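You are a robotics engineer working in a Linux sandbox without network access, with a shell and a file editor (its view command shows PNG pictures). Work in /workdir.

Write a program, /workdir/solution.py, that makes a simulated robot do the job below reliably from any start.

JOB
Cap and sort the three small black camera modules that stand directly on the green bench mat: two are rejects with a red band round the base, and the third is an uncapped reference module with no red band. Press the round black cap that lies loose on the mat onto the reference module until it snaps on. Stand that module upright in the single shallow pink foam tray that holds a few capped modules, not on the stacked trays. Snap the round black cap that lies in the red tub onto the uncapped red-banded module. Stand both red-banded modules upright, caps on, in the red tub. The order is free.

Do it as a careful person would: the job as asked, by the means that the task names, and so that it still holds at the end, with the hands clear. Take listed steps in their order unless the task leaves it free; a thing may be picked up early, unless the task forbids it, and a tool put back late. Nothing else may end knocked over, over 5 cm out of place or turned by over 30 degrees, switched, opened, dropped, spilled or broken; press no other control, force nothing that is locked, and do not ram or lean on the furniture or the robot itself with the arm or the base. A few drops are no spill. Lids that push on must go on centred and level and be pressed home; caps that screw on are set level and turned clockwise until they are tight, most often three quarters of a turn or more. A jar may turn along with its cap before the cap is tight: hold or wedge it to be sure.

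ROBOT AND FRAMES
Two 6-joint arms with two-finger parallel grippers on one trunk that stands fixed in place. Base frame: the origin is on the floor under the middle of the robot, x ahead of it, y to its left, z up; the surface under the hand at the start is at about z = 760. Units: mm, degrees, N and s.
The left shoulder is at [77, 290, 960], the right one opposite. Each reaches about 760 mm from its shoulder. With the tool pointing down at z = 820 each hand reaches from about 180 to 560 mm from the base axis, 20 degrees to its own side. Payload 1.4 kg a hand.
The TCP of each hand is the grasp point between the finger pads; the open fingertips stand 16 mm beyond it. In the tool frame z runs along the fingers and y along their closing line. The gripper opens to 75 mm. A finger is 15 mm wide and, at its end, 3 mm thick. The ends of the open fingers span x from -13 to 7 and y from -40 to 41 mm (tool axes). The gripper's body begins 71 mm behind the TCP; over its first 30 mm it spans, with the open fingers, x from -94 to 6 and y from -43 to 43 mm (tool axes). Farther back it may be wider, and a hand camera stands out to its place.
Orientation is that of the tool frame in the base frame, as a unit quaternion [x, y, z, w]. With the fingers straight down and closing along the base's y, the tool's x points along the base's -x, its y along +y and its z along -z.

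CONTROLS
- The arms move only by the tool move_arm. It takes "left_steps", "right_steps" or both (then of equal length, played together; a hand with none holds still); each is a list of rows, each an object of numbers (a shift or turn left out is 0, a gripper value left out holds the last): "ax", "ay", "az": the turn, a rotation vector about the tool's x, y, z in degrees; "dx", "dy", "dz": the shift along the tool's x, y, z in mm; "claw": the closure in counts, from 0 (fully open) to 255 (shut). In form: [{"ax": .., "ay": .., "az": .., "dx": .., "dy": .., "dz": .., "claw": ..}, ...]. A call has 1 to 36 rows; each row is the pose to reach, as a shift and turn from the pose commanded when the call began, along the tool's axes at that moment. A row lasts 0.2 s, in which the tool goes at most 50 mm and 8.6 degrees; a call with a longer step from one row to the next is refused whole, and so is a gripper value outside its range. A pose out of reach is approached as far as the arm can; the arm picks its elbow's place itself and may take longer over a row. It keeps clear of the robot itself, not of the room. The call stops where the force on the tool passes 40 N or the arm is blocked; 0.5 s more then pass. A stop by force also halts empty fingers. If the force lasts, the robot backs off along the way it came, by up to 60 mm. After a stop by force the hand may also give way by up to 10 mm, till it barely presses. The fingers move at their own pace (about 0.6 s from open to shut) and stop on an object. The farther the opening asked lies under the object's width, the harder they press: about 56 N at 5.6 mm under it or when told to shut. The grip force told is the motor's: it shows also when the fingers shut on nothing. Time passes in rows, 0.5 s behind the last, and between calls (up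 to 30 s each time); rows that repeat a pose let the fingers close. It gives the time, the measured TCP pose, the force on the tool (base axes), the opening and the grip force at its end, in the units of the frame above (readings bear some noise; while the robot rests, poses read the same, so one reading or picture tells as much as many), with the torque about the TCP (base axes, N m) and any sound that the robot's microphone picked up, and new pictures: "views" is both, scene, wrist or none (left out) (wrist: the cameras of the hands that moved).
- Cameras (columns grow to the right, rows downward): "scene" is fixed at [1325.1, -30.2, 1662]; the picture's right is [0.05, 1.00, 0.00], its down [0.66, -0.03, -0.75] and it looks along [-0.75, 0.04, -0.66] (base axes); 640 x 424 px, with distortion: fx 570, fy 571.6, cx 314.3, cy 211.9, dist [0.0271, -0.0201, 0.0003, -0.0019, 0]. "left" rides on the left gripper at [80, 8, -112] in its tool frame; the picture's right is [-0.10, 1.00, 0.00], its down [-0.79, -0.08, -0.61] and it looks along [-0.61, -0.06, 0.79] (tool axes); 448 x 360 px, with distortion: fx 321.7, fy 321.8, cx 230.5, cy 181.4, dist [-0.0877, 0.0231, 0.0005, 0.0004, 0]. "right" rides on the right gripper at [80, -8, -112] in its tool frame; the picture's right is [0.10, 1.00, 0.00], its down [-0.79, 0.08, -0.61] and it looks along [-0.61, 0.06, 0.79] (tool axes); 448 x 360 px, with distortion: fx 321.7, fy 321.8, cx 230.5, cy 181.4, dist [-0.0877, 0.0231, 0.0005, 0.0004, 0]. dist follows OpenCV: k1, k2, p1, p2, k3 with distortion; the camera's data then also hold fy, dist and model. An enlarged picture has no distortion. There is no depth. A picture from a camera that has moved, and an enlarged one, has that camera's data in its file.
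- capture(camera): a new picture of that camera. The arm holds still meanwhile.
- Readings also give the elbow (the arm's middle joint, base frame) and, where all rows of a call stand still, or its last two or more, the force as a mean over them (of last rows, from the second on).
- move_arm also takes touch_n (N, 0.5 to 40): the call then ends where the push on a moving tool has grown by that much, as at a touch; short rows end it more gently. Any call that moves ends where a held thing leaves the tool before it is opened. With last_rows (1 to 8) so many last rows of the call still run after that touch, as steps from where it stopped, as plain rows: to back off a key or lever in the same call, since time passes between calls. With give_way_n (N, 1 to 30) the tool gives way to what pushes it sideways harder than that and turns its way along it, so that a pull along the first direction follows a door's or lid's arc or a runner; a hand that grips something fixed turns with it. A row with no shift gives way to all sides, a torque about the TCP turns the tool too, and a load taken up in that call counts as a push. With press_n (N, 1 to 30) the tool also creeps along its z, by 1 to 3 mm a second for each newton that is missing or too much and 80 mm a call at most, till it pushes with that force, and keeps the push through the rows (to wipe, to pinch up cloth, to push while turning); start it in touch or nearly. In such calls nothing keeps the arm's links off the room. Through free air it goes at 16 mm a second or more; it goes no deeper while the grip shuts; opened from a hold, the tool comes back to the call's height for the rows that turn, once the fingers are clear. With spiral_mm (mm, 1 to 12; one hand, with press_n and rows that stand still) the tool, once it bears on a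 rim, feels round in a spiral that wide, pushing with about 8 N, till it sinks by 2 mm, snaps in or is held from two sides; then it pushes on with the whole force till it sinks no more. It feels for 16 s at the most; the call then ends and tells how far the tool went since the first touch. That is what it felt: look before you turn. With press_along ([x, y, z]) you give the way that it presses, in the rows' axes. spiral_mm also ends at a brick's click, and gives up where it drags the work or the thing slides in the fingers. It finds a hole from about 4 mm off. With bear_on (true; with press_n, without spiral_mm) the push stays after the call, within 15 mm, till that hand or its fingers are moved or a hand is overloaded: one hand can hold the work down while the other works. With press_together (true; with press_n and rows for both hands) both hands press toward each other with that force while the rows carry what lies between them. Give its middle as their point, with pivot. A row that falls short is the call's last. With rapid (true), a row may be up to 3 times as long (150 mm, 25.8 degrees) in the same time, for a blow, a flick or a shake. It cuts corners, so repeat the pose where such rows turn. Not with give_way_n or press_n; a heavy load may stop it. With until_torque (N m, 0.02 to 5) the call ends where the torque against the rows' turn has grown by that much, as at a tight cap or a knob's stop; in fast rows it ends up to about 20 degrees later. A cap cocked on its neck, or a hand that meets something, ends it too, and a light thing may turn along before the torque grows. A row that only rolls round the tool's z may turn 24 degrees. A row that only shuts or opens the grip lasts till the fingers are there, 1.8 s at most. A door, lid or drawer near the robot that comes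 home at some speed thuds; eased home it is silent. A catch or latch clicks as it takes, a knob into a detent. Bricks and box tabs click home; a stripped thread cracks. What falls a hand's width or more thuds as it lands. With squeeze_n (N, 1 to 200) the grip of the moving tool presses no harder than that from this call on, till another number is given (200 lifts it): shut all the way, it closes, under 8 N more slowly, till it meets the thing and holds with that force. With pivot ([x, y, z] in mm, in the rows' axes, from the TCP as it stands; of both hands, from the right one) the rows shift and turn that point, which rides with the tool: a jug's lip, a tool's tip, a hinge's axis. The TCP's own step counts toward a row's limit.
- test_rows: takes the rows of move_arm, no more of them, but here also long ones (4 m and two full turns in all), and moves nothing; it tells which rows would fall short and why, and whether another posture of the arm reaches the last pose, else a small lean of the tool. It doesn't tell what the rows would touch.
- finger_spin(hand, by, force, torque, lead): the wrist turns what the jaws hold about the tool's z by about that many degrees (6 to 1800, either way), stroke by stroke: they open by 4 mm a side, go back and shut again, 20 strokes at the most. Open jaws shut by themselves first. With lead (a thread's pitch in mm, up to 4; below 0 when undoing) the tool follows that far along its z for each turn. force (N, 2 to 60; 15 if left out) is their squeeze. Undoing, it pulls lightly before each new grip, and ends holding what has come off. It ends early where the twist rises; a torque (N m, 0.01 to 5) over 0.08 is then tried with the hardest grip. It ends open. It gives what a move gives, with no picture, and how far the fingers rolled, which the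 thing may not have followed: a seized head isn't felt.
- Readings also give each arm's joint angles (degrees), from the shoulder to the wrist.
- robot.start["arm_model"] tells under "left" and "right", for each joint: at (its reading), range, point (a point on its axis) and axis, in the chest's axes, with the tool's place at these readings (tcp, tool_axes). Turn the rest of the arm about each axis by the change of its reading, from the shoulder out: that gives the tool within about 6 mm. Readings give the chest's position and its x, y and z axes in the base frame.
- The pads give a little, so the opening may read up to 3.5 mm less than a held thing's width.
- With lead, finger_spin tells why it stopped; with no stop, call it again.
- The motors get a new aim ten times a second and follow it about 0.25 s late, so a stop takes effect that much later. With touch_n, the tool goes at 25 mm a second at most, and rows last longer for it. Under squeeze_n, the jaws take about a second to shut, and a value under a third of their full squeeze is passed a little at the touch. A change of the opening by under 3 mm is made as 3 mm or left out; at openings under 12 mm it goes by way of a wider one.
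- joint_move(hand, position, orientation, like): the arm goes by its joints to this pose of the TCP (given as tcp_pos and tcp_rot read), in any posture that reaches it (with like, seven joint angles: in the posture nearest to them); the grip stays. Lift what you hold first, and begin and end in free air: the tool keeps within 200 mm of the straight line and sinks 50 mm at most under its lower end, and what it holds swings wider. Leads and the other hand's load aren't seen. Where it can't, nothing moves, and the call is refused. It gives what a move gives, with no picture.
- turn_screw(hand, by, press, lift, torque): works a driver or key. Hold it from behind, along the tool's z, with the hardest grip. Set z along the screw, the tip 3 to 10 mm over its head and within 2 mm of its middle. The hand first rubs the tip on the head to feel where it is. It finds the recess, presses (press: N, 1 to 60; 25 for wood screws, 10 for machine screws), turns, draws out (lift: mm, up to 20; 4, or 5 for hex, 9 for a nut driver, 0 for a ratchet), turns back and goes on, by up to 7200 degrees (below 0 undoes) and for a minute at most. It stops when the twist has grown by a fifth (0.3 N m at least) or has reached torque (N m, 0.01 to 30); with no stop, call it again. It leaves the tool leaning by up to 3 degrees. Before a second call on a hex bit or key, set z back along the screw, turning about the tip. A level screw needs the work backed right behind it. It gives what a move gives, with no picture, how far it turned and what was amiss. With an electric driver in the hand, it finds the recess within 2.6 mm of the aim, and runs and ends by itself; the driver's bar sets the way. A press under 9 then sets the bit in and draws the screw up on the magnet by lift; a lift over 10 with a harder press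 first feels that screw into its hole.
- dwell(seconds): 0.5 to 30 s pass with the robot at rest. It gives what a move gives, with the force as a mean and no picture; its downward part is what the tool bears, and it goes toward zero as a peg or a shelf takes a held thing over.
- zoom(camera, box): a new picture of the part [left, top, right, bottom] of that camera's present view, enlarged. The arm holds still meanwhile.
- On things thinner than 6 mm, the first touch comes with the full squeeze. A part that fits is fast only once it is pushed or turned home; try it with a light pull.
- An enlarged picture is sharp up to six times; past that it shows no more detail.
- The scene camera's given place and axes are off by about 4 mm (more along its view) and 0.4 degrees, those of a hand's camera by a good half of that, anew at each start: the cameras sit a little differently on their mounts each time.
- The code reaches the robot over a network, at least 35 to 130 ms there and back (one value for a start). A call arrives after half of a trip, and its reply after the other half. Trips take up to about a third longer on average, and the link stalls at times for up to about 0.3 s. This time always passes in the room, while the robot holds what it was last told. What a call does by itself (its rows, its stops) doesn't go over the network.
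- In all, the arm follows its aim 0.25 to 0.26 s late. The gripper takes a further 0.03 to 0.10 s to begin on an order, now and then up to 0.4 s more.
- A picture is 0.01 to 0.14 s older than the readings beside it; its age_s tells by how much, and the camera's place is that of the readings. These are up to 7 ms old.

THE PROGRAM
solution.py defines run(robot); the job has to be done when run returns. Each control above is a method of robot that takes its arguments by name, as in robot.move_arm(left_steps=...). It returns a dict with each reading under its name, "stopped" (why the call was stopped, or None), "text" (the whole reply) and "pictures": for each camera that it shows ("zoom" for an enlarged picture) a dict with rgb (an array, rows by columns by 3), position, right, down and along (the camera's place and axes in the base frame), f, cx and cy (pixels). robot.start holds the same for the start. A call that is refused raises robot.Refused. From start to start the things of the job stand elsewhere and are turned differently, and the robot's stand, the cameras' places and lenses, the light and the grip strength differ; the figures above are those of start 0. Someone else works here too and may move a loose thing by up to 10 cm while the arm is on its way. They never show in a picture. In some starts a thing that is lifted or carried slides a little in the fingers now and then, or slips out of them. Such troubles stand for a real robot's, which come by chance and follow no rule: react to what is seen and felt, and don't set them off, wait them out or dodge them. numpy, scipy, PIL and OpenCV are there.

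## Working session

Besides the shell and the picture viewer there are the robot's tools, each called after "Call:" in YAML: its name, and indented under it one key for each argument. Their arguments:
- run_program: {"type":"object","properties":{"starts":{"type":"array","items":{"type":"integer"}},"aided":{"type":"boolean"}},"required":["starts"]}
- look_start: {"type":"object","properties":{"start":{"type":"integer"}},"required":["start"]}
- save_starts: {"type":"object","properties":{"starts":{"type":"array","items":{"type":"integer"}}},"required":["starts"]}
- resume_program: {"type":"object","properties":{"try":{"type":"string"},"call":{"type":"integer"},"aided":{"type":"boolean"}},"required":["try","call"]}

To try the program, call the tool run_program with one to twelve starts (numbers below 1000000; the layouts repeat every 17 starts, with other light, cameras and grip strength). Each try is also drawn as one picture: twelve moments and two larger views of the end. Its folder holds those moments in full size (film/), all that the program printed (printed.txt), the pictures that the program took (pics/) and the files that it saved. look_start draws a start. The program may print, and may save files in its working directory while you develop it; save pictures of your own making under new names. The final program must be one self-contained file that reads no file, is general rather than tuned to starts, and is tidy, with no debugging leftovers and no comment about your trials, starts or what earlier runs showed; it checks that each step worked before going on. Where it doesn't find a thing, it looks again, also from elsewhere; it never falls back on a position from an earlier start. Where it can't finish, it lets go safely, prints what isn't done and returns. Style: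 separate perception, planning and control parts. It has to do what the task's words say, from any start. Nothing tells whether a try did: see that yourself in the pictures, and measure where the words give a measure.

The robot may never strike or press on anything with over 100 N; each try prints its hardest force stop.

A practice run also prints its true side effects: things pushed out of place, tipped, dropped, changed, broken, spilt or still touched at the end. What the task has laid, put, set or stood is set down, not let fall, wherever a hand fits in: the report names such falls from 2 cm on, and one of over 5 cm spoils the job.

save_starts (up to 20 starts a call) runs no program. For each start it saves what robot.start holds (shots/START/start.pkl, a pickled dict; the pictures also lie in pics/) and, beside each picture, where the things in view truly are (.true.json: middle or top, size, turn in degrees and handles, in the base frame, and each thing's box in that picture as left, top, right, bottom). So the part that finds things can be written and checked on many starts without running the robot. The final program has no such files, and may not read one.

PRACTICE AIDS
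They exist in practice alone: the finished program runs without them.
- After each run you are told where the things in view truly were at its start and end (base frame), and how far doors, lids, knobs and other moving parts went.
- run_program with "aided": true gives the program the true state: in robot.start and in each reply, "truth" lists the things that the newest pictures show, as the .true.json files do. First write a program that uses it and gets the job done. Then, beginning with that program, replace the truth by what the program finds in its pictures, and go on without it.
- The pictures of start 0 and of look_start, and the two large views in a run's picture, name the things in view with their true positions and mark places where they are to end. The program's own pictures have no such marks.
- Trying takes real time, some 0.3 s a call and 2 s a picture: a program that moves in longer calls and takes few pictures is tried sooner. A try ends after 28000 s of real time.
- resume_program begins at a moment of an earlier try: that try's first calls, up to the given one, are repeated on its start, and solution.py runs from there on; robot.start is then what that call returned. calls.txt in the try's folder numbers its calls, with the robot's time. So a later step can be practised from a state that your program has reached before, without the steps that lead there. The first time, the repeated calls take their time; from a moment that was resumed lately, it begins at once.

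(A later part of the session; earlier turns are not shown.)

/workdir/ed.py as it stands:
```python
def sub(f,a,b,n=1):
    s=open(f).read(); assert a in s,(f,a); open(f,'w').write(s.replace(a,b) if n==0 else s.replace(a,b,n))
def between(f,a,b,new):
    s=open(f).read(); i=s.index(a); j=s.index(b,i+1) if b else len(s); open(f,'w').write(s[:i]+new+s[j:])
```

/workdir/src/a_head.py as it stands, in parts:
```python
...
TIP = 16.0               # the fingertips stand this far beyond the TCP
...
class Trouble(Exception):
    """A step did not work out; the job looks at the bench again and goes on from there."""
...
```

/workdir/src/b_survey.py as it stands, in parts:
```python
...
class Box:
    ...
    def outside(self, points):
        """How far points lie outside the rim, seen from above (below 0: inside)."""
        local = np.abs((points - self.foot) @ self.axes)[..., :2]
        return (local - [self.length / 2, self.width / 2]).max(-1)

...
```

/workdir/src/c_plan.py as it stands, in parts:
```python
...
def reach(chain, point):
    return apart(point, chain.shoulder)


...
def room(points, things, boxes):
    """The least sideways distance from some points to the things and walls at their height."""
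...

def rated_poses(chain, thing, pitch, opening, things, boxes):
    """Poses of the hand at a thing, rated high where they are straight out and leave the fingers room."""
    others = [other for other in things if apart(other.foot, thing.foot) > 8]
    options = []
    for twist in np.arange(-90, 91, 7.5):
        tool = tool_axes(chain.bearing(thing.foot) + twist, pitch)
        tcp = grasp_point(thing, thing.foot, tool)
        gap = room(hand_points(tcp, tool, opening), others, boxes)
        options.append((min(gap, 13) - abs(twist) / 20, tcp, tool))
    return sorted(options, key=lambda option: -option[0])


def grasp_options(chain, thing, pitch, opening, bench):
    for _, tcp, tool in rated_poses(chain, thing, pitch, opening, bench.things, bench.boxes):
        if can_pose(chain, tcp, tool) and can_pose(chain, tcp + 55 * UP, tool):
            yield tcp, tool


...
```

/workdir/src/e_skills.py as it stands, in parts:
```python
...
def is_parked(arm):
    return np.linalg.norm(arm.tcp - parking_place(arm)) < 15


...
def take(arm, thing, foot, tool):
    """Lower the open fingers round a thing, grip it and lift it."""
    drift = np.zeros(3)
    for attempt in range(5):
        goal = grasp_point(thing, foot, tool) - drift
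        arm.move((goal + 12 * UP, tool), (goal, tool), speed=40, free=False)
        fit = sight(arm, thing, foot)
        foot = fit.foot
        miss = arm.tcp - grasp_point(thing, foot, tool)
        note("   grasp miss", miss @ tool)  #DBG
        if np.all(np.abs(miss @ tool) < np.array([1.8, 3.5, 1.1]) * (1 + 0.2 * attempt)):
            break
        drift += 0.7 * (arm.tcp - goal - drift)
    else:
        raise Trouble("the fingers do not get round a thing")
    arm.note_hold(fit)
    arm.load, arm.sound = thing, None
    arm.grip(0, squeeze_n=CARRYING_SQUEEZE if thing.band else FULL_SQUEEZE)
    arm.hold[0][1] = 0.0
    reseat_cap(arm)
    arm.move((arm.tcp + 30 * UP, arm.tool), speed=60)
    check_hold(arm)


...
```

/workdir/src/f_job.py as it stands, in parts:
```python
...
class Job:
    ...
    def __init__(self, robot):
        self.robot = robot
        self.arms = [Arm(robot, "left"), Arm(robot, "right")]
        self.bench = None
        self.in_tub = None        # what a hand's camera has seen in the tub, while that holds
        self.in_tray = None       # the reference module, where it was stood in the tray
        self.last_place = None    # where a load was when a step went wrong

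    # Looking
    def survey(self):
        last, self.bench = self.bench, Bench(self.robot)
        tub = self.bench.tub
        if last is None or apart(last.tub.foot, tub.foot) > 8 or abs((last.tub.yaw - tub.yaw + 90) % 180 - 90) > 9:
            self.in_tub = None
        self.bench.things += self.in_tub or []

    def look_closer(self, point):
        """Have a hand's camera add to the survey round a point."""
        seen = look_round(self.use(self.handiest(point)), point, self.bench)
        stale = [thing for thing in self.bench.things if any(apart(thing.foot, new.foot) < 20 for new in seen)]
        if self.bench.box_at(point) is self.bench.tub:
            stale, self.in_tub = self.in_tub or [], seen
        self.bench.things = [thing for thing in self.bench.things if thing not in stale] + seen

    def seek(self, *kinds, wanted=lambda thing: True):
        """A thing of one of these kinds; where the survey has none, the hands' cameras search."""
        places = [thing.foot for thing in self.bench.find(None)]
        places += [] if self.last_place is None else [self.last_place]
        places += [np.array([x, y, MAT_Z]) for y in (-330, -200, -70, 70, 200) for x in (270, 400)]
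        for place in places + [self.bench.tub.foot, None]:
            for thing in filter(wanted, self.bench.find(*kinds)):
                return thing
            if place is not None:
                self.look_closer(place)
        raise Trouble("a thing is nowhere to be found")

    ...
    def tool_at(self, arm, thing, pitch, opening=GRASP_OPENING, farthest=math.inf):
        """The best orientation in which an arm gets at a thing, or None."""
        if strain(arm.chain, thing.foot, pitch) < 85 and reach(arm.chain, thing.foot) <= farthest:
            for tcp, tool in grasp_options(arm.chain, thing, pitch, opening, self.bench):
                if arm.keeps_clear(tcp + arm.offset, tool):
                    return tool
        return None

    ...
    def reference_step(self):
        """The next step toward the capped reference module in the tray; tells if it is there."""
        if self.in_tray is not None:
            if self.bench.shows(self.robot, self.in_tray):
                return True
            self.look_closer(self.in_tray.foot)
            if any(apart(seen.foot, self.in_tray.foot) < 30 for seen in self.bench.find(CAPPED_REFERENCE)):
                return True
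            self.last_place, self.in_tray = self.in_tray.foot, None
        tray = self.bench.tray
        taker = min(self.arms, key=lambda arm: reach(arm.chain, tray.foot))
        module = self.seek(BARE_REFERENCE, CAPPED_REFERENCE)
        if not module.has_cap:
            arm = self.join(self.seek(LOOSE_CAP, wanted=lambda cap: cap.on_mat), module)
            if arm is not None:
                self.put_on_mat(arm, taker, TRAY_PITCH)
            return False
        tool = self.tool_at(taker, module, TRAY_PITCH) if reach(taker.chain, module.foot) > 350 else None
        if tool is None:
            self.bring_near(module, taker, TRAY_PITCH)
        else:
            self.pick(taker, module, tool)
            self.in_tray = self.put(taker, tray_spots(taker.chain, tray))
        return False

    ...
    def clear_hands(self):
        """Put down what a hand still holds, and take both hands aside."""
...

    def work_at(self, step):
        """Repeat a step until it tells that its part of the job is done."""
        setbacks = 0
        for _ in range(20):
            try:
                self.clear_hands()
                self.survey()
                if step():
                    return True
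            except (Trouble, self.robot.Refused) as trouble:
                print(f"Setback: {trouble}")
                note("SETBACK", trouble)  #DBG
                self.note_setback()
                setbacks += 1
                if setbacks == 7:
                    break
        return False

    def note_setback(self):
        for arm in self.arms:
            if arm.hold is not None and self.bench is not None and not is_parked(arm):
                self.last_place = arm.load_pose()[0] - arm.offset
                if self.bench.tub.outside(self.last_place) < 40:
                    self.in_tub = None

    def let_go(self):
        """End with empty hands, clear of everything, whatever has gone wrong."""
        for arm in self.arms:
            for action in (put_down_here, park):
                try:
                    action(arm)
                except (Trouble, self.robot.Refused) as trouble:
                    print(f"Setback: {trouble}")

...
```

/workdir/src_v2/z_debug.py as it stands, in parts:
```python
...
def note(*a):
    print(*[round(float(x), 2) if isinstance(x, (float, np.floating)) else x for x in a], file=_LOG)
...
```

```bash
cd /workdir && python - <<'EOF'
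from ed import *
sub('src/e_skills.py','''        note("   grasp miss", miss @ tool)  #DBG
''','''        note("   grasp miss", miss @ tool)  #DBG
        if arm.tcp[2] - goal[2] > 5:
            raise Trouble("something is in the fingers' way")
''')
sub('src/c_plan.py','''def rated_poses(chain, thing, pitch, opening, things, boxes):
    """Poses of the hand at a thing, rated high where they are straight out and leave the fingers room."""''','''def rated_poses(chain, thing, pitch, opening, things, boxes, liked_twist=0.0):
    """Poses of the hand at a thing, rated high where they are near a twist and leave the fingers room."""''')
sub('src/c_plan.py','abs(twist) / 20','abs(twist - liked_twist) / 20')
sub('src/c_plan.py','''def grasp_options(chain, thing, pitch, opening, bench):
    for _, tcp, tool in rated_poses(chain, thing, pitch, opening, bench.things, bench.boxes):''','''def grasp_options(chain, thing, pitch, opening, bench, liked_twist):
    for _, tcp, tool in rated_poses(chain, thing, pitch, opening, bench.things, bench.boxes, liked_twist):''')
sub('src/f_job.py','''grasp_options(arm.chain, thing, pitch, opening, self.bench):''','''grasp_options(arm.chain, thing, pitch, opening, self.bench, twist):''')
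sub('src/f_job.py','''reach(arm.chain, thing.foot) <= farthest:
''','''reach(arm.chain, thing.foot) <= farthest:
            twist = (0, 0, 35, -35)[self.failures % 4] * (thing.on_mat and abs(pitch) < 20)
''')
sub('src/f_job.py','''        self.last_place = None    # where a load was when a step went wrong
''','''        self.last_place = None    # where a hand was when a step went wrong
        self.failures = 0         # how often in a row a step has gone wrong; varies the next approach
''')
between('src/f_job.py','    def work_at','    def let_go','''    def work_at(self, step):
        """Repeat a step until it tells that its part of the job is done."""
        self.failures = 0
        for _ in range(24):
            try:
                self.clear_hands()
                self.survey()
                if self.failures and self.last_place is not None:
                    place, self.last_place = self.last_place, None
                    self.look_closer(place)
                if step():
                    return True
                self.failures = 0
            except (Trouble, self.robot.Refused) as trouble:
                print(f"Setback: {trouble}")
                note("SETBACK", trouble)  #DBG
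                self.note_setback()
                if self.failures == 6:
                    break
        return False

    def note_setback(self):
        self.failures += 1
        for arm in self.arms:
            if self.bench is not None and not is_parked(arm):
                self.last_place = arm.tcp + TIP * arm.tool[:, 2] - arm.offset
                if self.bench.tub.outside(self.last_place) < 40:
                    self.in_tub = None

''')
sub('src/f_job.py','''        places += [] if self.last_place is None else [self.last_place]
''','')
sub('src/f_job.py','''            self.last_place, self.in_tray = self.in_tray.foot, None
''','''            self.in_tray = None
''')
EOF
./build.sh
```

```text
(no output)
```

Call:
run_program:
  starts: [1001,1002,1003,1004,1005,1006,1007,1008,1009,1010,1011,1012]

```text
start 1001: the program ran to its end; ended at 257 s after 388 calls; force stops 0; side effects: none; picture: runs/021_start1001/film.png
truly, at the start (base frame, mm): reference module middle [257.0, 122.0, 770.0], turned 173.0 degrees; foam work tray top [688.0, 176.0, 768.0], turned 91.0 degrees; red-banded reject module middle [374.0, 153.0, 770.0], turned 2.0 degrees; reject tub top [279.0, -191.0, 763.0], turned -130.0 degrees; red-banded reject module middle [300.0, -50.0, 770.0], turned -90.0 degrees; round cap middle [360.0, 200.0, 766.0], turned -90.0 degrees; round cap middle [300.0, -50.0, 777.0], turned -90.0 degrees; round cap middle [279.0, -191.0, 770.0], turned -130.0 degrees; reject tub middle [279.0, -191.0, 777.0], turned -130.0 degrees; round cap middle [465.0, 285.0, 785.0], turned 116.0 degrees; round cap middle [465.0, 311.0, 785.0], turned -29.0 degrees; camera module middle [465.0, 285.0, 778.0], turned 116.0 degrees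; round cap middle [491.0, 307.0, 785.0], turned 31.0 degrees; round cap middle [481.0, 332.0, 785.0], turned -4.0 degrees; oval cover middle [498.0, 243.0, 773.0], turned 99.0 degrees; round cap middle [499.0, 180.0, 785.0], turned -19.0 degrees
truly, at the end (base frame, mm): reference module middle [643.0, 178.0, 778.0], turned -163.0 degrees; foam work tray top [689.0, 176.0, 768.0], turned 91.0 degrees; red-banded reject module middle [261.0, -175.0, 774.0], turned -109.0 degrees; reject tub top [279.0, -191.0, 763.0], turned -130.0 degrees; red-banded reject module middle [291.0, -199.0, 774.0], turned -164.0 degrees; round cap middle [291.0, -199.0, 781.0], turned -164.0 degrees; round cap middle [261.0, -175.0, 781.0], turned -119.0 degrees; reject tub middle [279.0, -191.0, 777.0], turned -130.0 degrees; round cap middle [465.0, 311.0, 785.0], turned -29.0 degrees; round cap middle [465.0, 285.0, 785.0], turned 116.0 degrees; camera module middle [465.0, 285.0, 778.0], turned 116.0 degrees; round cap middle [481.0, 332.0, 785.0], turned -4.0 degrees; round cap middle [491.0, 307.0, 785.0], turned 31.0 degrees; camera module middle [491.0, 307.0, 778.0], turned 31.0 degrees; round cap middle [511.0, 332.0, 785.0], turned -39.0 degrees; oval cover middle [498.0, 243.0, 773.0], turned 99.0 degrees
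Done: the reference module stands in the foam tray and both rejects in the red tub.

start 1002: the program ran to its end; ended at 242 s after 259 calls; force stops 0; side effects: none; picture: runs/021_start1002/film.png
truly, at the start (base frame, mm): reference module middle [372.0, -44.0, 770.0], turned 26.0 degrees; foam work tray top [650.0, 99.0, 768.0], turned -90.0 degrees; red-banded reject module middle [261.0, 60.0, 770.0], turned -158.0 degrees; reject tub top [382.0, -217.0, 763.0], turned 92.0 degrees; red-banded reject module middle [300.0, -100.0, 770.0], turned -90.0 degrees; round cap middle [300.0, -100.0, 777.0], turned -90.0 degrees; round cap middle [382.0, -217.0, 770.0], turned 92.0 degrees; reject tub middle [382.0, -217.0, 777.0], turned 92.0 degrees; round cap middle [360.0, 150.0, 766.0], turned -90.0 degrees; round cap middle [507.0, -51.0, 785.0], turned 80.0 degrees; camera module middle [507.0, -51.0, 778.0], turned 80.0 degrees; round cap middle [514.0, -16.0, 785.0], turned -150.0 degrees; camera module middle [514.0, -16.0, 778.0], turned -150.0 degrees; round cap middle [539.0, -53.0, 785.0], turned -140.0 degrees; camera module middle [539.0, -53.0, 778.0], turned -140.0 degrees; round cap middle [548.0, -8.0, 785.0], turned -145.0 degrees
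truly, at the end (base frame, mm): reference module middle [650.0, 130.0, 778.0], turned 60.0 degrees; foam work tray top [650.0, 99.0, 768.0], turned -90.0 degrees; red-banded reject module middle [356.0, -220.0, 774.0], turned 149.0 degrees; reject tub top [382.0, -217.0, 763.0], turned 92.0 degrees; red-banded reject module middle [395.0, -219.0, 774.0], turned -124.0 degrees; round cap middle [356.0, -220.0, 781.0], turned 102.0 degrees; reject tub middle [382.0, -217.0, 777.0], turned 92.0 degrees; round cap middle [395.0, -219.0, 781.0], turned -124.0 degrees; oval cover middle [527.0, -450.0, 769.0], turned -109.0 degrees; oval cover middle [527.0, -481.0, 769.0], turned -73.0 degrees; oval cover middle [527.0, -515.0, 769.0], turned -66.0 degrees; oval cover middle [564.0, -449.0, 769.0], turned -98.0 degrees; cover dish middle [545.0, -500.0, 768.0], turned -90.0 degrees; oval cover middle [564.0, -483.0, 769.0], turned -96.0 degrees; oval cover middle [527.0, -552.0, 769.0], turned -76.0 degrees; camera module middle [626.0, -304.0, 823.0], turned -93.0 degrees
Done: the reference module stands in the foam tray and both rejects in the red tub.

start 1003: the program ran to its end; ended at 199 s after 237 calls; force stops 0; side effects: none; picture: runs/021_start1003/film.png
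truly, at the start (base frame, mm): reference module middle [267.0, 84.0, 770.0], turned 11.0 degrees; foam work tray top [650.0, 99.0, 768.0], turned -90.0 degrees; red-banded reject module middle [376.0, -73.0, 770.0], turned -65.0 degrees; reject tub top [305.0, -185.0, 763.0], turned -81.0 degrees; red-banded reject module middle [300.0, -100.0, 770.0], turned -90.0 degrees; round cap middle [300.0, -100.0, 777.0], turned -90.0 degrees; round cap middle [360.0, 150.0, 766.0], turned -90.0 degrees; round cap middle [305.0, -185.0, 770.0], turned -81.0 degrees; reject tub middle [305.0, -185.0, 777.0], turned -81.0 degrees; round cap middle [507.0, -51.0, 785.0], turned 80.0 degrees; camera module middle [507.0, -51.0, 778.0], turned 80.0 degrees; round cap middle [514.0, -16.0, 785.0], turned -150.0 degrees; camera module middle [514.0, -16.0, 778.0], turned -150.0 degrees; round cap middle [539.0, -53.0, 785.0], turned -140.0 degrees; camera module middle [539.0, -53.0, 778.0], turned -140.0 degrees; round cap middle [548.0, -8.0, 785.0], turned -145.0 degrees
truly, at the end (base frame, mm): reference module middle [655.0, 143.0, 778.0], turned 41.0 degrees; foam work tray top [650.0, 99.0, 768.0], turned -90.0 degrees; red-banded reject module middle [277.0, -189.0, 774.0], turned -90.0 degrees; reject tub top [305.0, -185.0, 763.0], turned -81.0 degrees; red-banded reject module middle [317.0, -186.0, 774.0], turned -122.0 degrees; round cap middle [277.0, -189.0, 781.0], turned -72.0 degrees; round cap middle [317.0, -186.0, 781.0], turned -122.0 degrees; reject tub middle [305.0, -185.0, 777.0], turned -81.0 degrees; oval cover middle [527.0, -450.0, 769.0], turned -109.0 degrees; oval cover middle [527.0, -481.0, 769.0], turned -72.0 degrees; oval cover middle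 [527.0, -515.0, 769.0], turned -66.0 degrees; oval cover middle [564.0, -449.0, 769.0], turned -98.0 degrees; cover dish middle [545.0, -500.0, 768.0], turned -90.0 degrees; oval cover middle [564.0, -482.0, 769.0], turned -96.0 degrees; oval cover middle [527.0, -552.0, 769.0], turned -76.0 degrees; camera module middle [626.0, -304.0, 823.0], turned -93.0 degrees
Done: the reference module stands in the foam tray and both rejects in the red tub.

start 1004: the program ran to its end; ended at 279 s after 274 calls; force stops 0; side effects: none; picture: runs/021_start1004/film.png
truly, at the start (base frame, mm): reference module middle [273.0, 91.0, 770.0], turned -166.0 degrees; foam work tray top [692.0, 108.0, 768.0], turned 93.0 degrees; red-banded reject module middle [379.0, -53.0, 770.0], turned -48.0 degrees; reject tub top [385.0, -256.0, 763.0], turned -150.0 degrees; red-banded reject module middle [300.0, -100.0, 770.0], turned -90.0 degrees; round cap middle [360.0, 150.0, 766.0], turned -90.0 degrees; round cap middle [466.0, 211.0, 785.0], turned 118.0 degrees; round cap middle [465.0, 238.0, 785.0], turned -27.0 degrees; camera module middle [466.0, 211.0, 778.0], turned 118.0 degrees; round cap middle [300.0, -100.0, 777.0], turned -90.0 degrees; round cap middle [491.0, 234.0, 785.0], turned 33.0 degrees; round cap middle [481.0, 259.0, 785.0], turned -2.0 degrees; oval cover middle [501.0, 170.0, 773.0], turned 101.0 degrees; round cap middle [503.0, 108.0, 785.0], turned -17.0 degrees; camera module middle [491.0, 234.0, 778.0], turned 33.0 degrees; camera module middle [503.0, 108.0, 778.0], turned -17.0 degrees
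truly, at the end (base frame, mm): reference module middle [644.0, 134.0, 778.0], turned -137.0 degrees; foam work tray top [693.0, 108.0, 768.0], turned 93.0 degrees; red-banded reject module middle [370.0, -236.0, 774.0], turned -134.0 degrees; reject tub top [385.0, -256.0, 763.0], turned -150.0 degrees; red-banded reject module middle [391.0, -268.0, 774.0], turned 174.0 degrees; round cap middle [370.0, -236.0, 781.0], turned 129.0 degrees; round cap middle [391.0, -268.0, 781.0], turned 174.0 degrees; reject tub middle [385.0, -256.0, 777.0], turned -150.0 degrees; round cap middle [465.0, 238.0, 785.0], turned -27.0 degrees; round cap middle [481.0, 259.0, 785.0], turned -2.0 degrees; round cap middle [466.0, 211.0, 785.0], turned 118.0 degrees; camera module middle [466.0, 211.0, 778.0], turned 118.0 degrees; round cap middle [491.0, 234.0, 785.0], turned 33.0 degrees; camera module middle [491.0, 234.0, 778.0], turned 33.0 degrees; round cap middle [511.0, 260.0, 785.0], turned -37.0 degrees; round cap middle [520.0, 235.0, 785.0], turned 3.0 degrees
Done: the reference module stands in the foam tray and both rejects in the red tub.

start 1005: the program ran to its end; ended at 239 s after 415 calls; force stops 0; side effects: none; picture: runs/021_start1005/film.png
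truly, at the start (base frame, mm): reference module middle [325.0, -110.0, 770.0], turned 179.0 degrees; foam work tray top [641.0, 67.0, 768.0], turned -87.0 degrees; red-banded reject module middle [349.0, -29.0, 770.0], turned -38.0 degrees; reject tub top [305.0, -307.0, 763.0], turned 95.0 degrees; red-banded reject module middle [300.0, -150.0, 770.0], turned -90.0 degrees; round cap middle [360.0, 100.0, 766.0], turned -90.0 degrees; round cap middle [305.0, -307.0, 770.0], turned 95.0 degrees; reject tub middle [305.0, -307.0, 777.0], turned 95.0 degrees; round cap middle [300.0, -150.0, 777.0], turned -90.0 degrees; round cap middle [511.0, -55.0, 785.0], turned -147.0 degrees; camera module middle [511.0, -55.0, 778.0], turned -147.0 degrees; round cap middle [506.0, -90.0, 785.0], turned 83.0 degrees; round cap middle [544.0, -45.0, 785.0], turned -142.0 degrees; camera module middle [506.0, -90.0, 778.0], turned 83.0 degrees; camera module middle [544.0, -45.0, 778.0], turned -142.0 degrees; round cap middle [538.0, -91.0, 785.0], turned -137.0 degrees
truly, at the end (base frame, mm): reference module middle [629.0, 100.0, 778.0], turned -132.0 degrees; foam work tray top [641.0, 67.0, 768.0], turned -87.0 degrees; red-banded reject module middle [280.0, -310.0, 774.0], turned -83.0 degrees; reject tub top [305.0, -307.0, 763.0], turned 95.0 degrees; red-banded reject module middle [318.0, -306.0, 774.0], turned -123.0 degrees; round cap middle [280.0, -310.0, 781.0], turned 87.0 degrees; round cap middle [318.0, -306.0, 781.0], turned -123.0 degrees; reject tub middle [305.0, -307.0, 777.0], turned 95.0 degrees; oval cover middle [527.0, -500.0, 769.0], turned -109.0 degrees; round cap middle [506.0, -90.0, 785.0], turned 83.0 degrees; oval cover middle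 [527.0, -531.0, 769.0], turned -73.0 degrees; camera module middle [506.0, -90.0, 778.0], turned 83.0 degrees; oval cover middle [564.0, -499.0, 769.0], turned -98.0 degrees; camera module middle [627.0, -320.0, 823.0], turned -87.0 degrees; camera module middle [626.0, -354.0, 823.0], turned -93.0 degrees; oval cover middle [527.0, -565.0, 769.0], turned -66.0 degrees
Done: the reference module stands in the foam tray and both rejects in the red tub.

start 1006: the program ran to its end; ended at 212 s after 246 calls; force stops 0; side effects: none; picture: runs/021_start1006/film.png
truly, at the start (base frame, mm): reference module middle [283.0, -23.0, 770.0], turned -170.0 degrees; foam work tray top [700.0, 49.0, 768.0], turned -90.0 degrees; red-banded reject module middle [423.0, -175.0, 770.0], turned 143.0 degrees; reject tub top [432.0, -269.0, 763.0], turned 85.0 degrees; red-banded reject module middle [350.0, -150.0, 770.0], turned -90.0 degrees; round cap middle [350.0, -150.0, 777.0], turned -90.0 degrees; round cap middle [432.0, -269.0, 770.0], turned 85.0 degrees; reject tub middle [432.0, -269.0, 777.0], turned 85.0 degrees; round cap middle [410.0, 100.0, 766.0], turned -90.0 degrees; round cap middle [557.0, -101.0, 785.0], turned 80.0 degrees; camera module middle [557.0, -101.0, 778.0], turned 80.0 degrees; round cap middle [564.0, -66.0, 785.0], turned -150.0 degrees; round cap middle [589.0, -103.0, 785.0], turned -140.0 degrees; camera module middle [564.0, -66.0, 778.0], turned -150.0 degrees; camera module middle [589.0, -103.0, 778.0], turned -140.0 degrees; round cap middle [598.0, -58.0, 785.0], turned -145.0 degrees
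truly, at the end (base frame, mm): reference module middle [655.0, 133.0, 778.0], turned -129.0 degrees; foam work tray top [700.0, 49.0, 768.0], turned -90.0 degrees; red-banded reject module middle [408.0, -268.0, 774.0], turned 128.0 degrees; reject tub top [432.0, -269.0, 763.0], turned 85.0 degrees; red-banded reject module middle [443.0, -273.0, 774.0], turned -122.0 degrees; round cap middle [408.0, -268.0, 781.0], turned 98.0 degrees; reject tub middle [432.0, -269.0, 777.0], turned 85.0 degrees; round cap middle [443.0, -273.0, 781.0], turned -122.0 degrees; oval cover middle [577.0, -500.0, 769.0], turned -109.0 degrees; round cap middle [557.0, -101.0, 785.0], turned 80.0 degrees; camera module middle [557.0, -101.0, 778.0], turned 80.0 degrees; oval cover middle [577.0, -531.0, 769.0], turned -73.0 degrees; oval cover middle [577.0, -565.0, 769.0], turned -66.0 degrees; oval cover middle [614.0, -499.0, 769.0], turned -98.0 degrees
Done: the reference module stands in the foam tray and both rejects in the red tub.

start 1007: the program ran to its end; ended at 208 s after 243 calls; force stops 0; side effects: none; picture: runs/021_start1007/film.png
truly, at the start (base frame, mm): reference module middle [239.0, -7.0, 770.0], turned 80.0 degrees; foam work tray top [601.0, 127.0, 768.0], turned -92.0 degrees; red-banded reject module middle [316.0, 43.0, 770.0], turned 163.0 degrees; reject tub top [339.0, -226.0, 763.0], turned 143.0 degrees; red-banded reject module middle [300.0, -100.0, 770.0], turned -90.0 degrees; round cap middle [360.0, 150.0, 766.0], turned -90.0 degrees; round cap middle [300.0, -100.0, 777.0], turned -90.0 degrees; round cap middle [460.0, 17.0, 785.0], turned -152.0 degrees; camera module middle [460.0, 17.0, 778.0],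 turned -152.0 degrees; round cap middle [452.0, -17.0, 785.0], turned 78.0 degrees; camera module middle [452.0, -17.0, 778.0], turned 78.0 degrees; round cap middle [494.0, 24.0, 785.0], turned -147.0 degrees; camera module middle [494.0, 24.0, 778.0], turned -147.0 degrees; round cap middle [484.0, -21.0, 785.0], turned -142.0 degrees; round cap middle [339.0, -226.0, 770.0], turned 143.0 degrees; reject tub middle [339.0, -226.0, 777.0], turned 143.0 degrees
truly, at the end (base frame, mm): reference module middle [628.0, 115.0, 778.0], turned 116.0 degrees; foam work tray top [601.0, 127.0, 768.0], turned -92.0 degrees; red-banded reject module middle [324.0, -247.0, 774.0], turned 151.0 degrees; reject tub top [339.0, -226.0, 763.0], turned 143.0 degrees; red-banded reject module middle [348.0, -217.0, 774.0], turned -84.0 degrees; round cap middle [324.0, -247.0, 781.0], turned 134.0 degrees; reject tub middle [339.0, -226.0, 777.0], turned 143.0 degrees; round cap middle [348.0, -217.0, 781.0], turned -84.0 degrees; oval cover middle [527.0, -450.0, 769.0], turned -109.0 degrees; oval cover middle [527.0, -481.0, 769.0], turned -73.0 degrees; oval cover middle [527.0, -515.0, 769.0], turned -66.0 degrees; oval cover middle [564.0, -449.0, 769.0], turned -98.0 degrees; cover dish middle [545.0, -500.0, 768.0], turned -90.0 degrees; oval cover middle [564.0, -483.0, 769.0], turned -96.0 degrees; round cap middle [452.0, -17.0, 785.0], turned 78.0 degrees; camera module middle [626.0, -304.0, 823.0], turned -93.0 degrees
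Done: the reference module stands in the foam tray and both rejects in the red tub.

start 1008: the program ran to its end; ended at 258 s after 429 calls; force stops 0; side effects: none; picture: runs/021_start1008/film.png
truly, at the start (base frame, mm): reference module middle [364.0, 20.0, 770.0], turned 140.0 degrees; foam work tray top [694.0, 113.0, 768.0], turned -93.0 degrees; red-banded reject module middle [371.0, 88.0, 770.0], turned 51.0 degrees; reject tub top [361.0, -204.0, 763.0], turned 33.0 degrees; red-banded reject module middle [300.0, -100.0, 770.0], turned -90.0 degrees; round cap middle [360.0, 150.0, 766.0], turned -90.0 degrees; round cap middle [300.0, -100.0, 777.0], turned -90.0 degrees; round cap middle [361.0, -204.0, 770.0], turned 33.0 degrees; reject tub middle [361.0, -204.0, 777.0], turned 33.0 degrees; round cap middle [552.0, 5.0, 785.0], turned -153.0 degrees; camera module middle [552.0, 5.0, 778.0], turned -153.0 degrees; round cap middle [544.0, -30.0, 785.0], turned 77.0 degrees; camera module middle [544.0, -30.0, 778.0], turned 77.0 degrees; round cap middle [587.0, 11.0, 785.0], turned -148.0 degrees; camera module middle [587.0, 11.0, 778.0], turned -148.0 degrees; round cap middle [575.0, -33.0, 785.0], turned -143.0 degrees
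truly, at the end (base frame, mm): reference module middle [656.0, 162.0, 778.0], turned 172.0 degrees; foam work tray top [694.0, 113.0, 768.0], turned -93.0 degrees; red-banded reject module middle [342.0, -184.0, 774.0], turned -65.0 degrees; round cap middle [368.0, -218.0, 781.0], turned 176.0 degrees; round cap middle [342.0, -184.0, 781.0], turned -47.0 degrees; reject tub middle [361.0, -204.0, 777.0], turned 33.0 degrees; oval cover middle [527.0, -450.0, 769.0], turned -109.0 degrees; oval cover middle [527.0, -481.0, 769.0], turned -73.0 degrees; oval cover middle [527.0, -515.0, 769.0], turned -66.0 degrees; oval cover middle [564.0, -449.0, 769.0], turned -98.0 degrees; cover dish middle [545.0, -500.0, 768.0], turned -90.0 degrees; oval cover middle [564.0, -483.0, 769.0], turned -96.0 degrees; oval cover middle [527.0, -552.0, 769.0], turned -76.0 degrees; camera module middle [626.0, -304.0, 823.0], turned -93.0 degrees; camera module middle [627.0, -270.0, 823.0], turned -87.0 degrees; oval cover middle [564.0, -519.0, 769.0], turned -83.0 degrees
Done: the reference module stands in the foam tray and both rejects in the red tub.

start 1009: the program ran to its end; ended at 239 s after 429 calls; force stops 0; side effects: none; picture: runs/021_start1009/film.png
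truly, at the start (base frame, mm): reference module middle [326.0, -1.0, 770.0], turned -1.0 degrees; foam work tray top [650.0, 99.0, 768.0], turned -90.0 degrees; red-banded reject module middle [365.0, 82.0, 770.0], turned -30.0 degrees; reject tub top [318.0, -222.0, 763.0], turned 96.0 degrees; red-banded reject module middle [300.0, -100.0, 770.0], turned -90.0 degrees; round cap middle [300.0, -100.0, 777.0], turned -90.0 degrees; round cap middle [318.0, -222.0, 770.0], turned 96.0 degrees; reject tub middle [318.0, -222.0, 777.0], turned 96.0 degrees; round cap middle [360.0, 150.0, 766.0], turned -90.0 degrees; round cap middle [507.0, -51.0, 785.0], turned 80.0 degrees; camera module middle [507.0, -51.0, 778.0], turned 80.0 degrees; round cap middle [514.0, -16.0, 785.0], turned -150.0 degrees; round cap middle [539.0, -53.0, 785.0], turned -140.0 degrees; camera module middle [514.0, -16.0, 778.0], turned -150.0 degrees; camera module middle [539.0, -53.0, 778.0], turned -140.0 degrees; round cap middle [548.0, -8.0, 785.0], turned -145.0 degrees
truly, at the end (base frame, mm): reference module middle [645.0, 145.0, 778.0], turned 33.0 degrees; foam work tray top [650.0, 99.0, 768.0], turned -90.0 degrees; red-banded reject module middle [293.0, -224.0, 774.0], turned -81.0 degrees; reject tub top [318.0, -222.0, 763.0], turned 96.0 degrees; red-banded reject module middle [332.0, -222.0, 774.0], turned -123.0 degrees; round cap middle [293.0, -224.0, 781.0], turned 114.0 degrees; round cap middle [332.0, -222.0, 781.0], turned -123.0 degrees; reject tub middle [318.0, -222.0, 777.0], turned 96.0 degrees; oval cover middle [527.0, -450.0, 769.0], turned -109.0 degrees; oval cover middle [527.0, -481.0, 769.0], turned -73.0 degrees; oval cover middle [527.0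, -515.0, 769.0], turned -66.0 degrees; oval cover middle [564.0, -449.0, 769.0], turned -98.0 degrees; cover dish middle [545.0, -500.0, 768.0], turned -90.0 degrees; oval cover middle [564.0, -483.0, 769.0], turned -96.0 degrees; oval cover middle [527.0, -552.0, 769.0], turned -76.0 degrees; camera module middle [626.0, -304.0, 823.0], turned -93.0 degrees
Done: the reference module stands in the foam tray and both rejects in the red tub.

start 1010: the program ran to its end; ended at 241 s after 263 calls; force stops 0; side effects: none; picture: runs/021_start1010/film.png
truly, at the start (base frame, mm): reference module middle [320.0, 40.0, 770.0], turned -160.0 degrees; foam work tray top [650.0, 99.0, 768.0], turned -90.0 degrees; red-banded reject module middle [310.0, -39.0, 770.0], turned 133.0 degrees; reject tub top [363.0, -223.0, 763.0], turned -68.0 degrees; red-banded reject module middle [300.0, -100.0, 770.0], turned -90.0 degrees; round cap middle [300.0, -100.0, 777.0], turned -90.0 degrees; round cap middle [363.0, -223.0, 770.0], turned -68.0 degrees; reject tub middle [363.0, -223.0, 777.0], turned -68.0 degrees; round cap middle [360.0, 150.0, 766.0], turned -90.0 degrees; round cap middle [507.0, -51.0, 785.0], turned 80.0 degrees; camera module middle [507.0, -51.0, 778.0], turned 80.0 degrees; round cap middle [514.0, -16.0, 785.0], turned -150.0 degrees; camera module middle [514.0, -16.0, 778.0], turned -150.0 degrees; round cap middle [539.0, -53.0, 785.0], turned -140.0 degrees; camera module middle [539.0, -53.0, 778.0], turned -140.0 degrees; round cap middle [548.0, -8.0, 785.0], turned -145.0 degrees
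truly, at the end (base frame, mm): reference module middle [655.0, 122.0, 778.0], turned -131.0 degrees; foam work tray top [650.0, 99.0, 768.0], turned -90.0 degrees; red-banded reject module middle [341.0, -231.0, 774.0], turned 101.0 degrees; reject tub top [363.0, -223.0, 763.0], turned -68.0 degrees; red-banded reject module middle [374.0, -222.0, 774.0], turned -115.0 degrees; round cap middle [341.0, -231.0, 781.0], turned -71.0 degrees; round cap middle [374.0, -222.0, 781.0], turned -115.0 degrees; reject tub middle [363.0, -223.0, 777.0], turned -68.0 degrees; oval cover middle [527.0, -450.0, 769.0], turned -109.0 degrees; oval cover middle [527.0, -481.0, 769.0], turned -73.0 degrees; oval cover middle [527.0, -515.0, 769.0], turned -66.0 degrees; oval cover middle [564.0, -449.0, 769.0], turned -98.0 degrees; cover dish middle [545.0, -500.0, 768.0], turned -90.0 degrees; oval cover middle [564.0, -483.0, 769.0], turned -96.0 degrees; oval cover middle [527.0, -552.0, 769.0], turned -76.0 degrees; camera module middle [626.0, -304.0, 823.0], turned -93.0 degrees
Done: the reference module stands in the foam tray and both rejects in the red tub.

start 1011: the program ran to its end; ended at 229 s after 233 calls; force stops 0; side effects: none; picture: runs/021_start1011/film.png
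truly, at the start (base frame, mm): reference module middle [364.0, 91.0, 770.0], turned 176.0 degrees; foam work tray top [700.0, 99.0, 768.0], turned -90.0 degrees; red-banded reject module middle [377.0, -44.0, 770.0], turned 177.0 degrees; reject tub top [416.0, -287.0, 763.0], turned 59.0 degrees; red-banded reject module middle [350.0, -100.0, 770.0], turned -90.0 degrees; round cap middle [410.0, 150.0, 766.0], turned -90.0 degrees; round cap middle [350.0, -100.0, 777.0], turned -90.0 degrees; round cap middle [416.0, -287.0, 770.0], turned 59.0 degrees; reject tub middle [416.0, -287.0, 777.0], turned 59.0 degrees; round cap middle [564.0, -16.0, 785.0], turned -150.0 degrees; camera module middle [564.0, -16.0, 778.0], turned -150.0 degrees; round cap middle [557.0, -51.0, 785.0], turned 80.0 degrees; camera module middle [557.0, -51.0, 778.0], turned 80.0 degrees; round cap middle [598.0, -8.0, 785.0], turned -145.0 degrees; camera module middle [598.0, -8.0, 778.0], turned -145.0 degrees; round cap middle [589.0, -53.0, 785.0], turned -140.0 degrees
truly, at the end (base frame, mm): reference module middle [662.0, 188.0, 778.0], turned -162.0 degrees; foam work tray top [700.0, 99.0, 768.0], turned -90.0 degrees; red-banded reject module middle [395.0, -272.0, 774.0], turned 112.0 degrees; reject tub top [416.0, -287.0, 763.0], turned 59.0 degrees; red-banded reject module middle [426.0, -295.0, 774.0], turned -159.0 degrees; round cap middle [395.0, -272.0, 781.0], turned 68.0 degrees; round cap middle [426.0, -295.0, 781.0], turned -159.0 degrees; reject tub middle [416.0, -287.0, 777.0], turned 59.0 degrees; oval cover middle [577.0, -450.0, 769.0], turned -109.0 degrees; oval cover middle [577.0, -481.0, 769.0], turned -73.0 degrees; oval cover middle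 [577.0, -515.0, 769.0], turned -66.0 degrees; oval cover middle [614.0, -449.0, 769.0], turned -98.0 degrees; cover dish middle [595.0, -500.0, 768.0], turned -90.0 degrees; oval cover middle [577.0, -552.0, 769.0], turned -76.0 degrees; oval cover middle [614.0, -483.0, 769.0], turned -96.0 degrees
Done: the reference module stands in the foam tray and both rejects in the red tub.

start 1012: the program ran to its end; ended at 248 s after 276 calls; force stops 0; side effects: none; picture: runs/021_start1012/film.png
truly, at the start (base frame, mm): reference module middle [378.0, 150.0, 770.0], turned 46.0 degrees; foam work tray top [650.0, 49.0, 768.0], turned -90.0 degrees; red-banded reject module middle [277.0, -36.0, 770.0], turned 33.0 degrees; reject tub top [297.0, -245.0, 763.0], turned 122.0 degrees; red-banded reject module middle [300.0, -150.0, 770.0], turned -90.0 degrees; round cap middle [297.0, -245.0, 770.0], turned 122.0 degrees; round cap middle [300.0, -150.0, 777.0], turned -90.0 degrees; reject tub middle [297.0, -245.0, 777.0], turned 122.0 degrees; round cap middle [507.0, -101.0, 785.0], turned 80.0 degrees; camera module middle [507.0, -101.0, 778.0], turned 80.0 degrees; round cap middle [514.0, -66.0, 785.0], turned -150.0 degrees; round cap middle [539.0, -103.0, 785.0], turned -140.0 degrees; camera module middle [514.0, -66.0, 778.0], turned -150.0 degrees; camera module middle [539.0, -103.0, 778.0], turned -140.0 degrees; round cap middle [548.0, -58.0, 785.0], turned -145.0 degrees; camera module middle [628.0, -219.0, 823.0], turned -81.0 degrees
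truly, at the end (base frame, mm): reference module middle [634.0, 106.0, 778.0], turned 52.0 degrees; foam work tray top [650.0, 49.0, 768.0], turned -90.0 degrees; red-banded reject module middle [273.0, -258.0, 774.0], turned 8.0 degrees; reject tub top [297.0, -245.0, 763.0], turned 122.0 degrees; red-banded reject module middle [306.0, -242.0, 774.0], turned -151.0 degrees; round cap middle [273.0, -258.0, 781.0], turned 114.0 degrees; round cap middle [306.0, -242.0, 781.0], turned -151.0 degrees; reject tub middle [297.0, -245.0, 777.0], turned 122.0 degrees; oval cover middle [527.0, -500.0, 769.0], turned -109.0 degrees; round cap middle [507.0, -101.0, 785.0], turned 80.0 degrees; oval cover middle [527.0, -531.0, 769.0], turned -73.0 degrees; oval cover middle [564.0, -499.0, 769.0], turned -98.0 degrees; round cap middle [539.0, -103.0, 785.0], turned -140.0 degrees; oval cover middle [527.0, -565.0, 769.0], turned -66.0 degrees; camera module middle [627.0, -320.0, 823.0], turned -87.0 degrees; camera module middle [626.0, -354.0, 823.0], turned -93.0 degrees
Setback: the left arm stopped short: stopped in row 2 (left hand): the arm was blocked; the commanded pose is now the measured one
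Done: the reference module stands in the foam tray and both rejects in the red tub.
```

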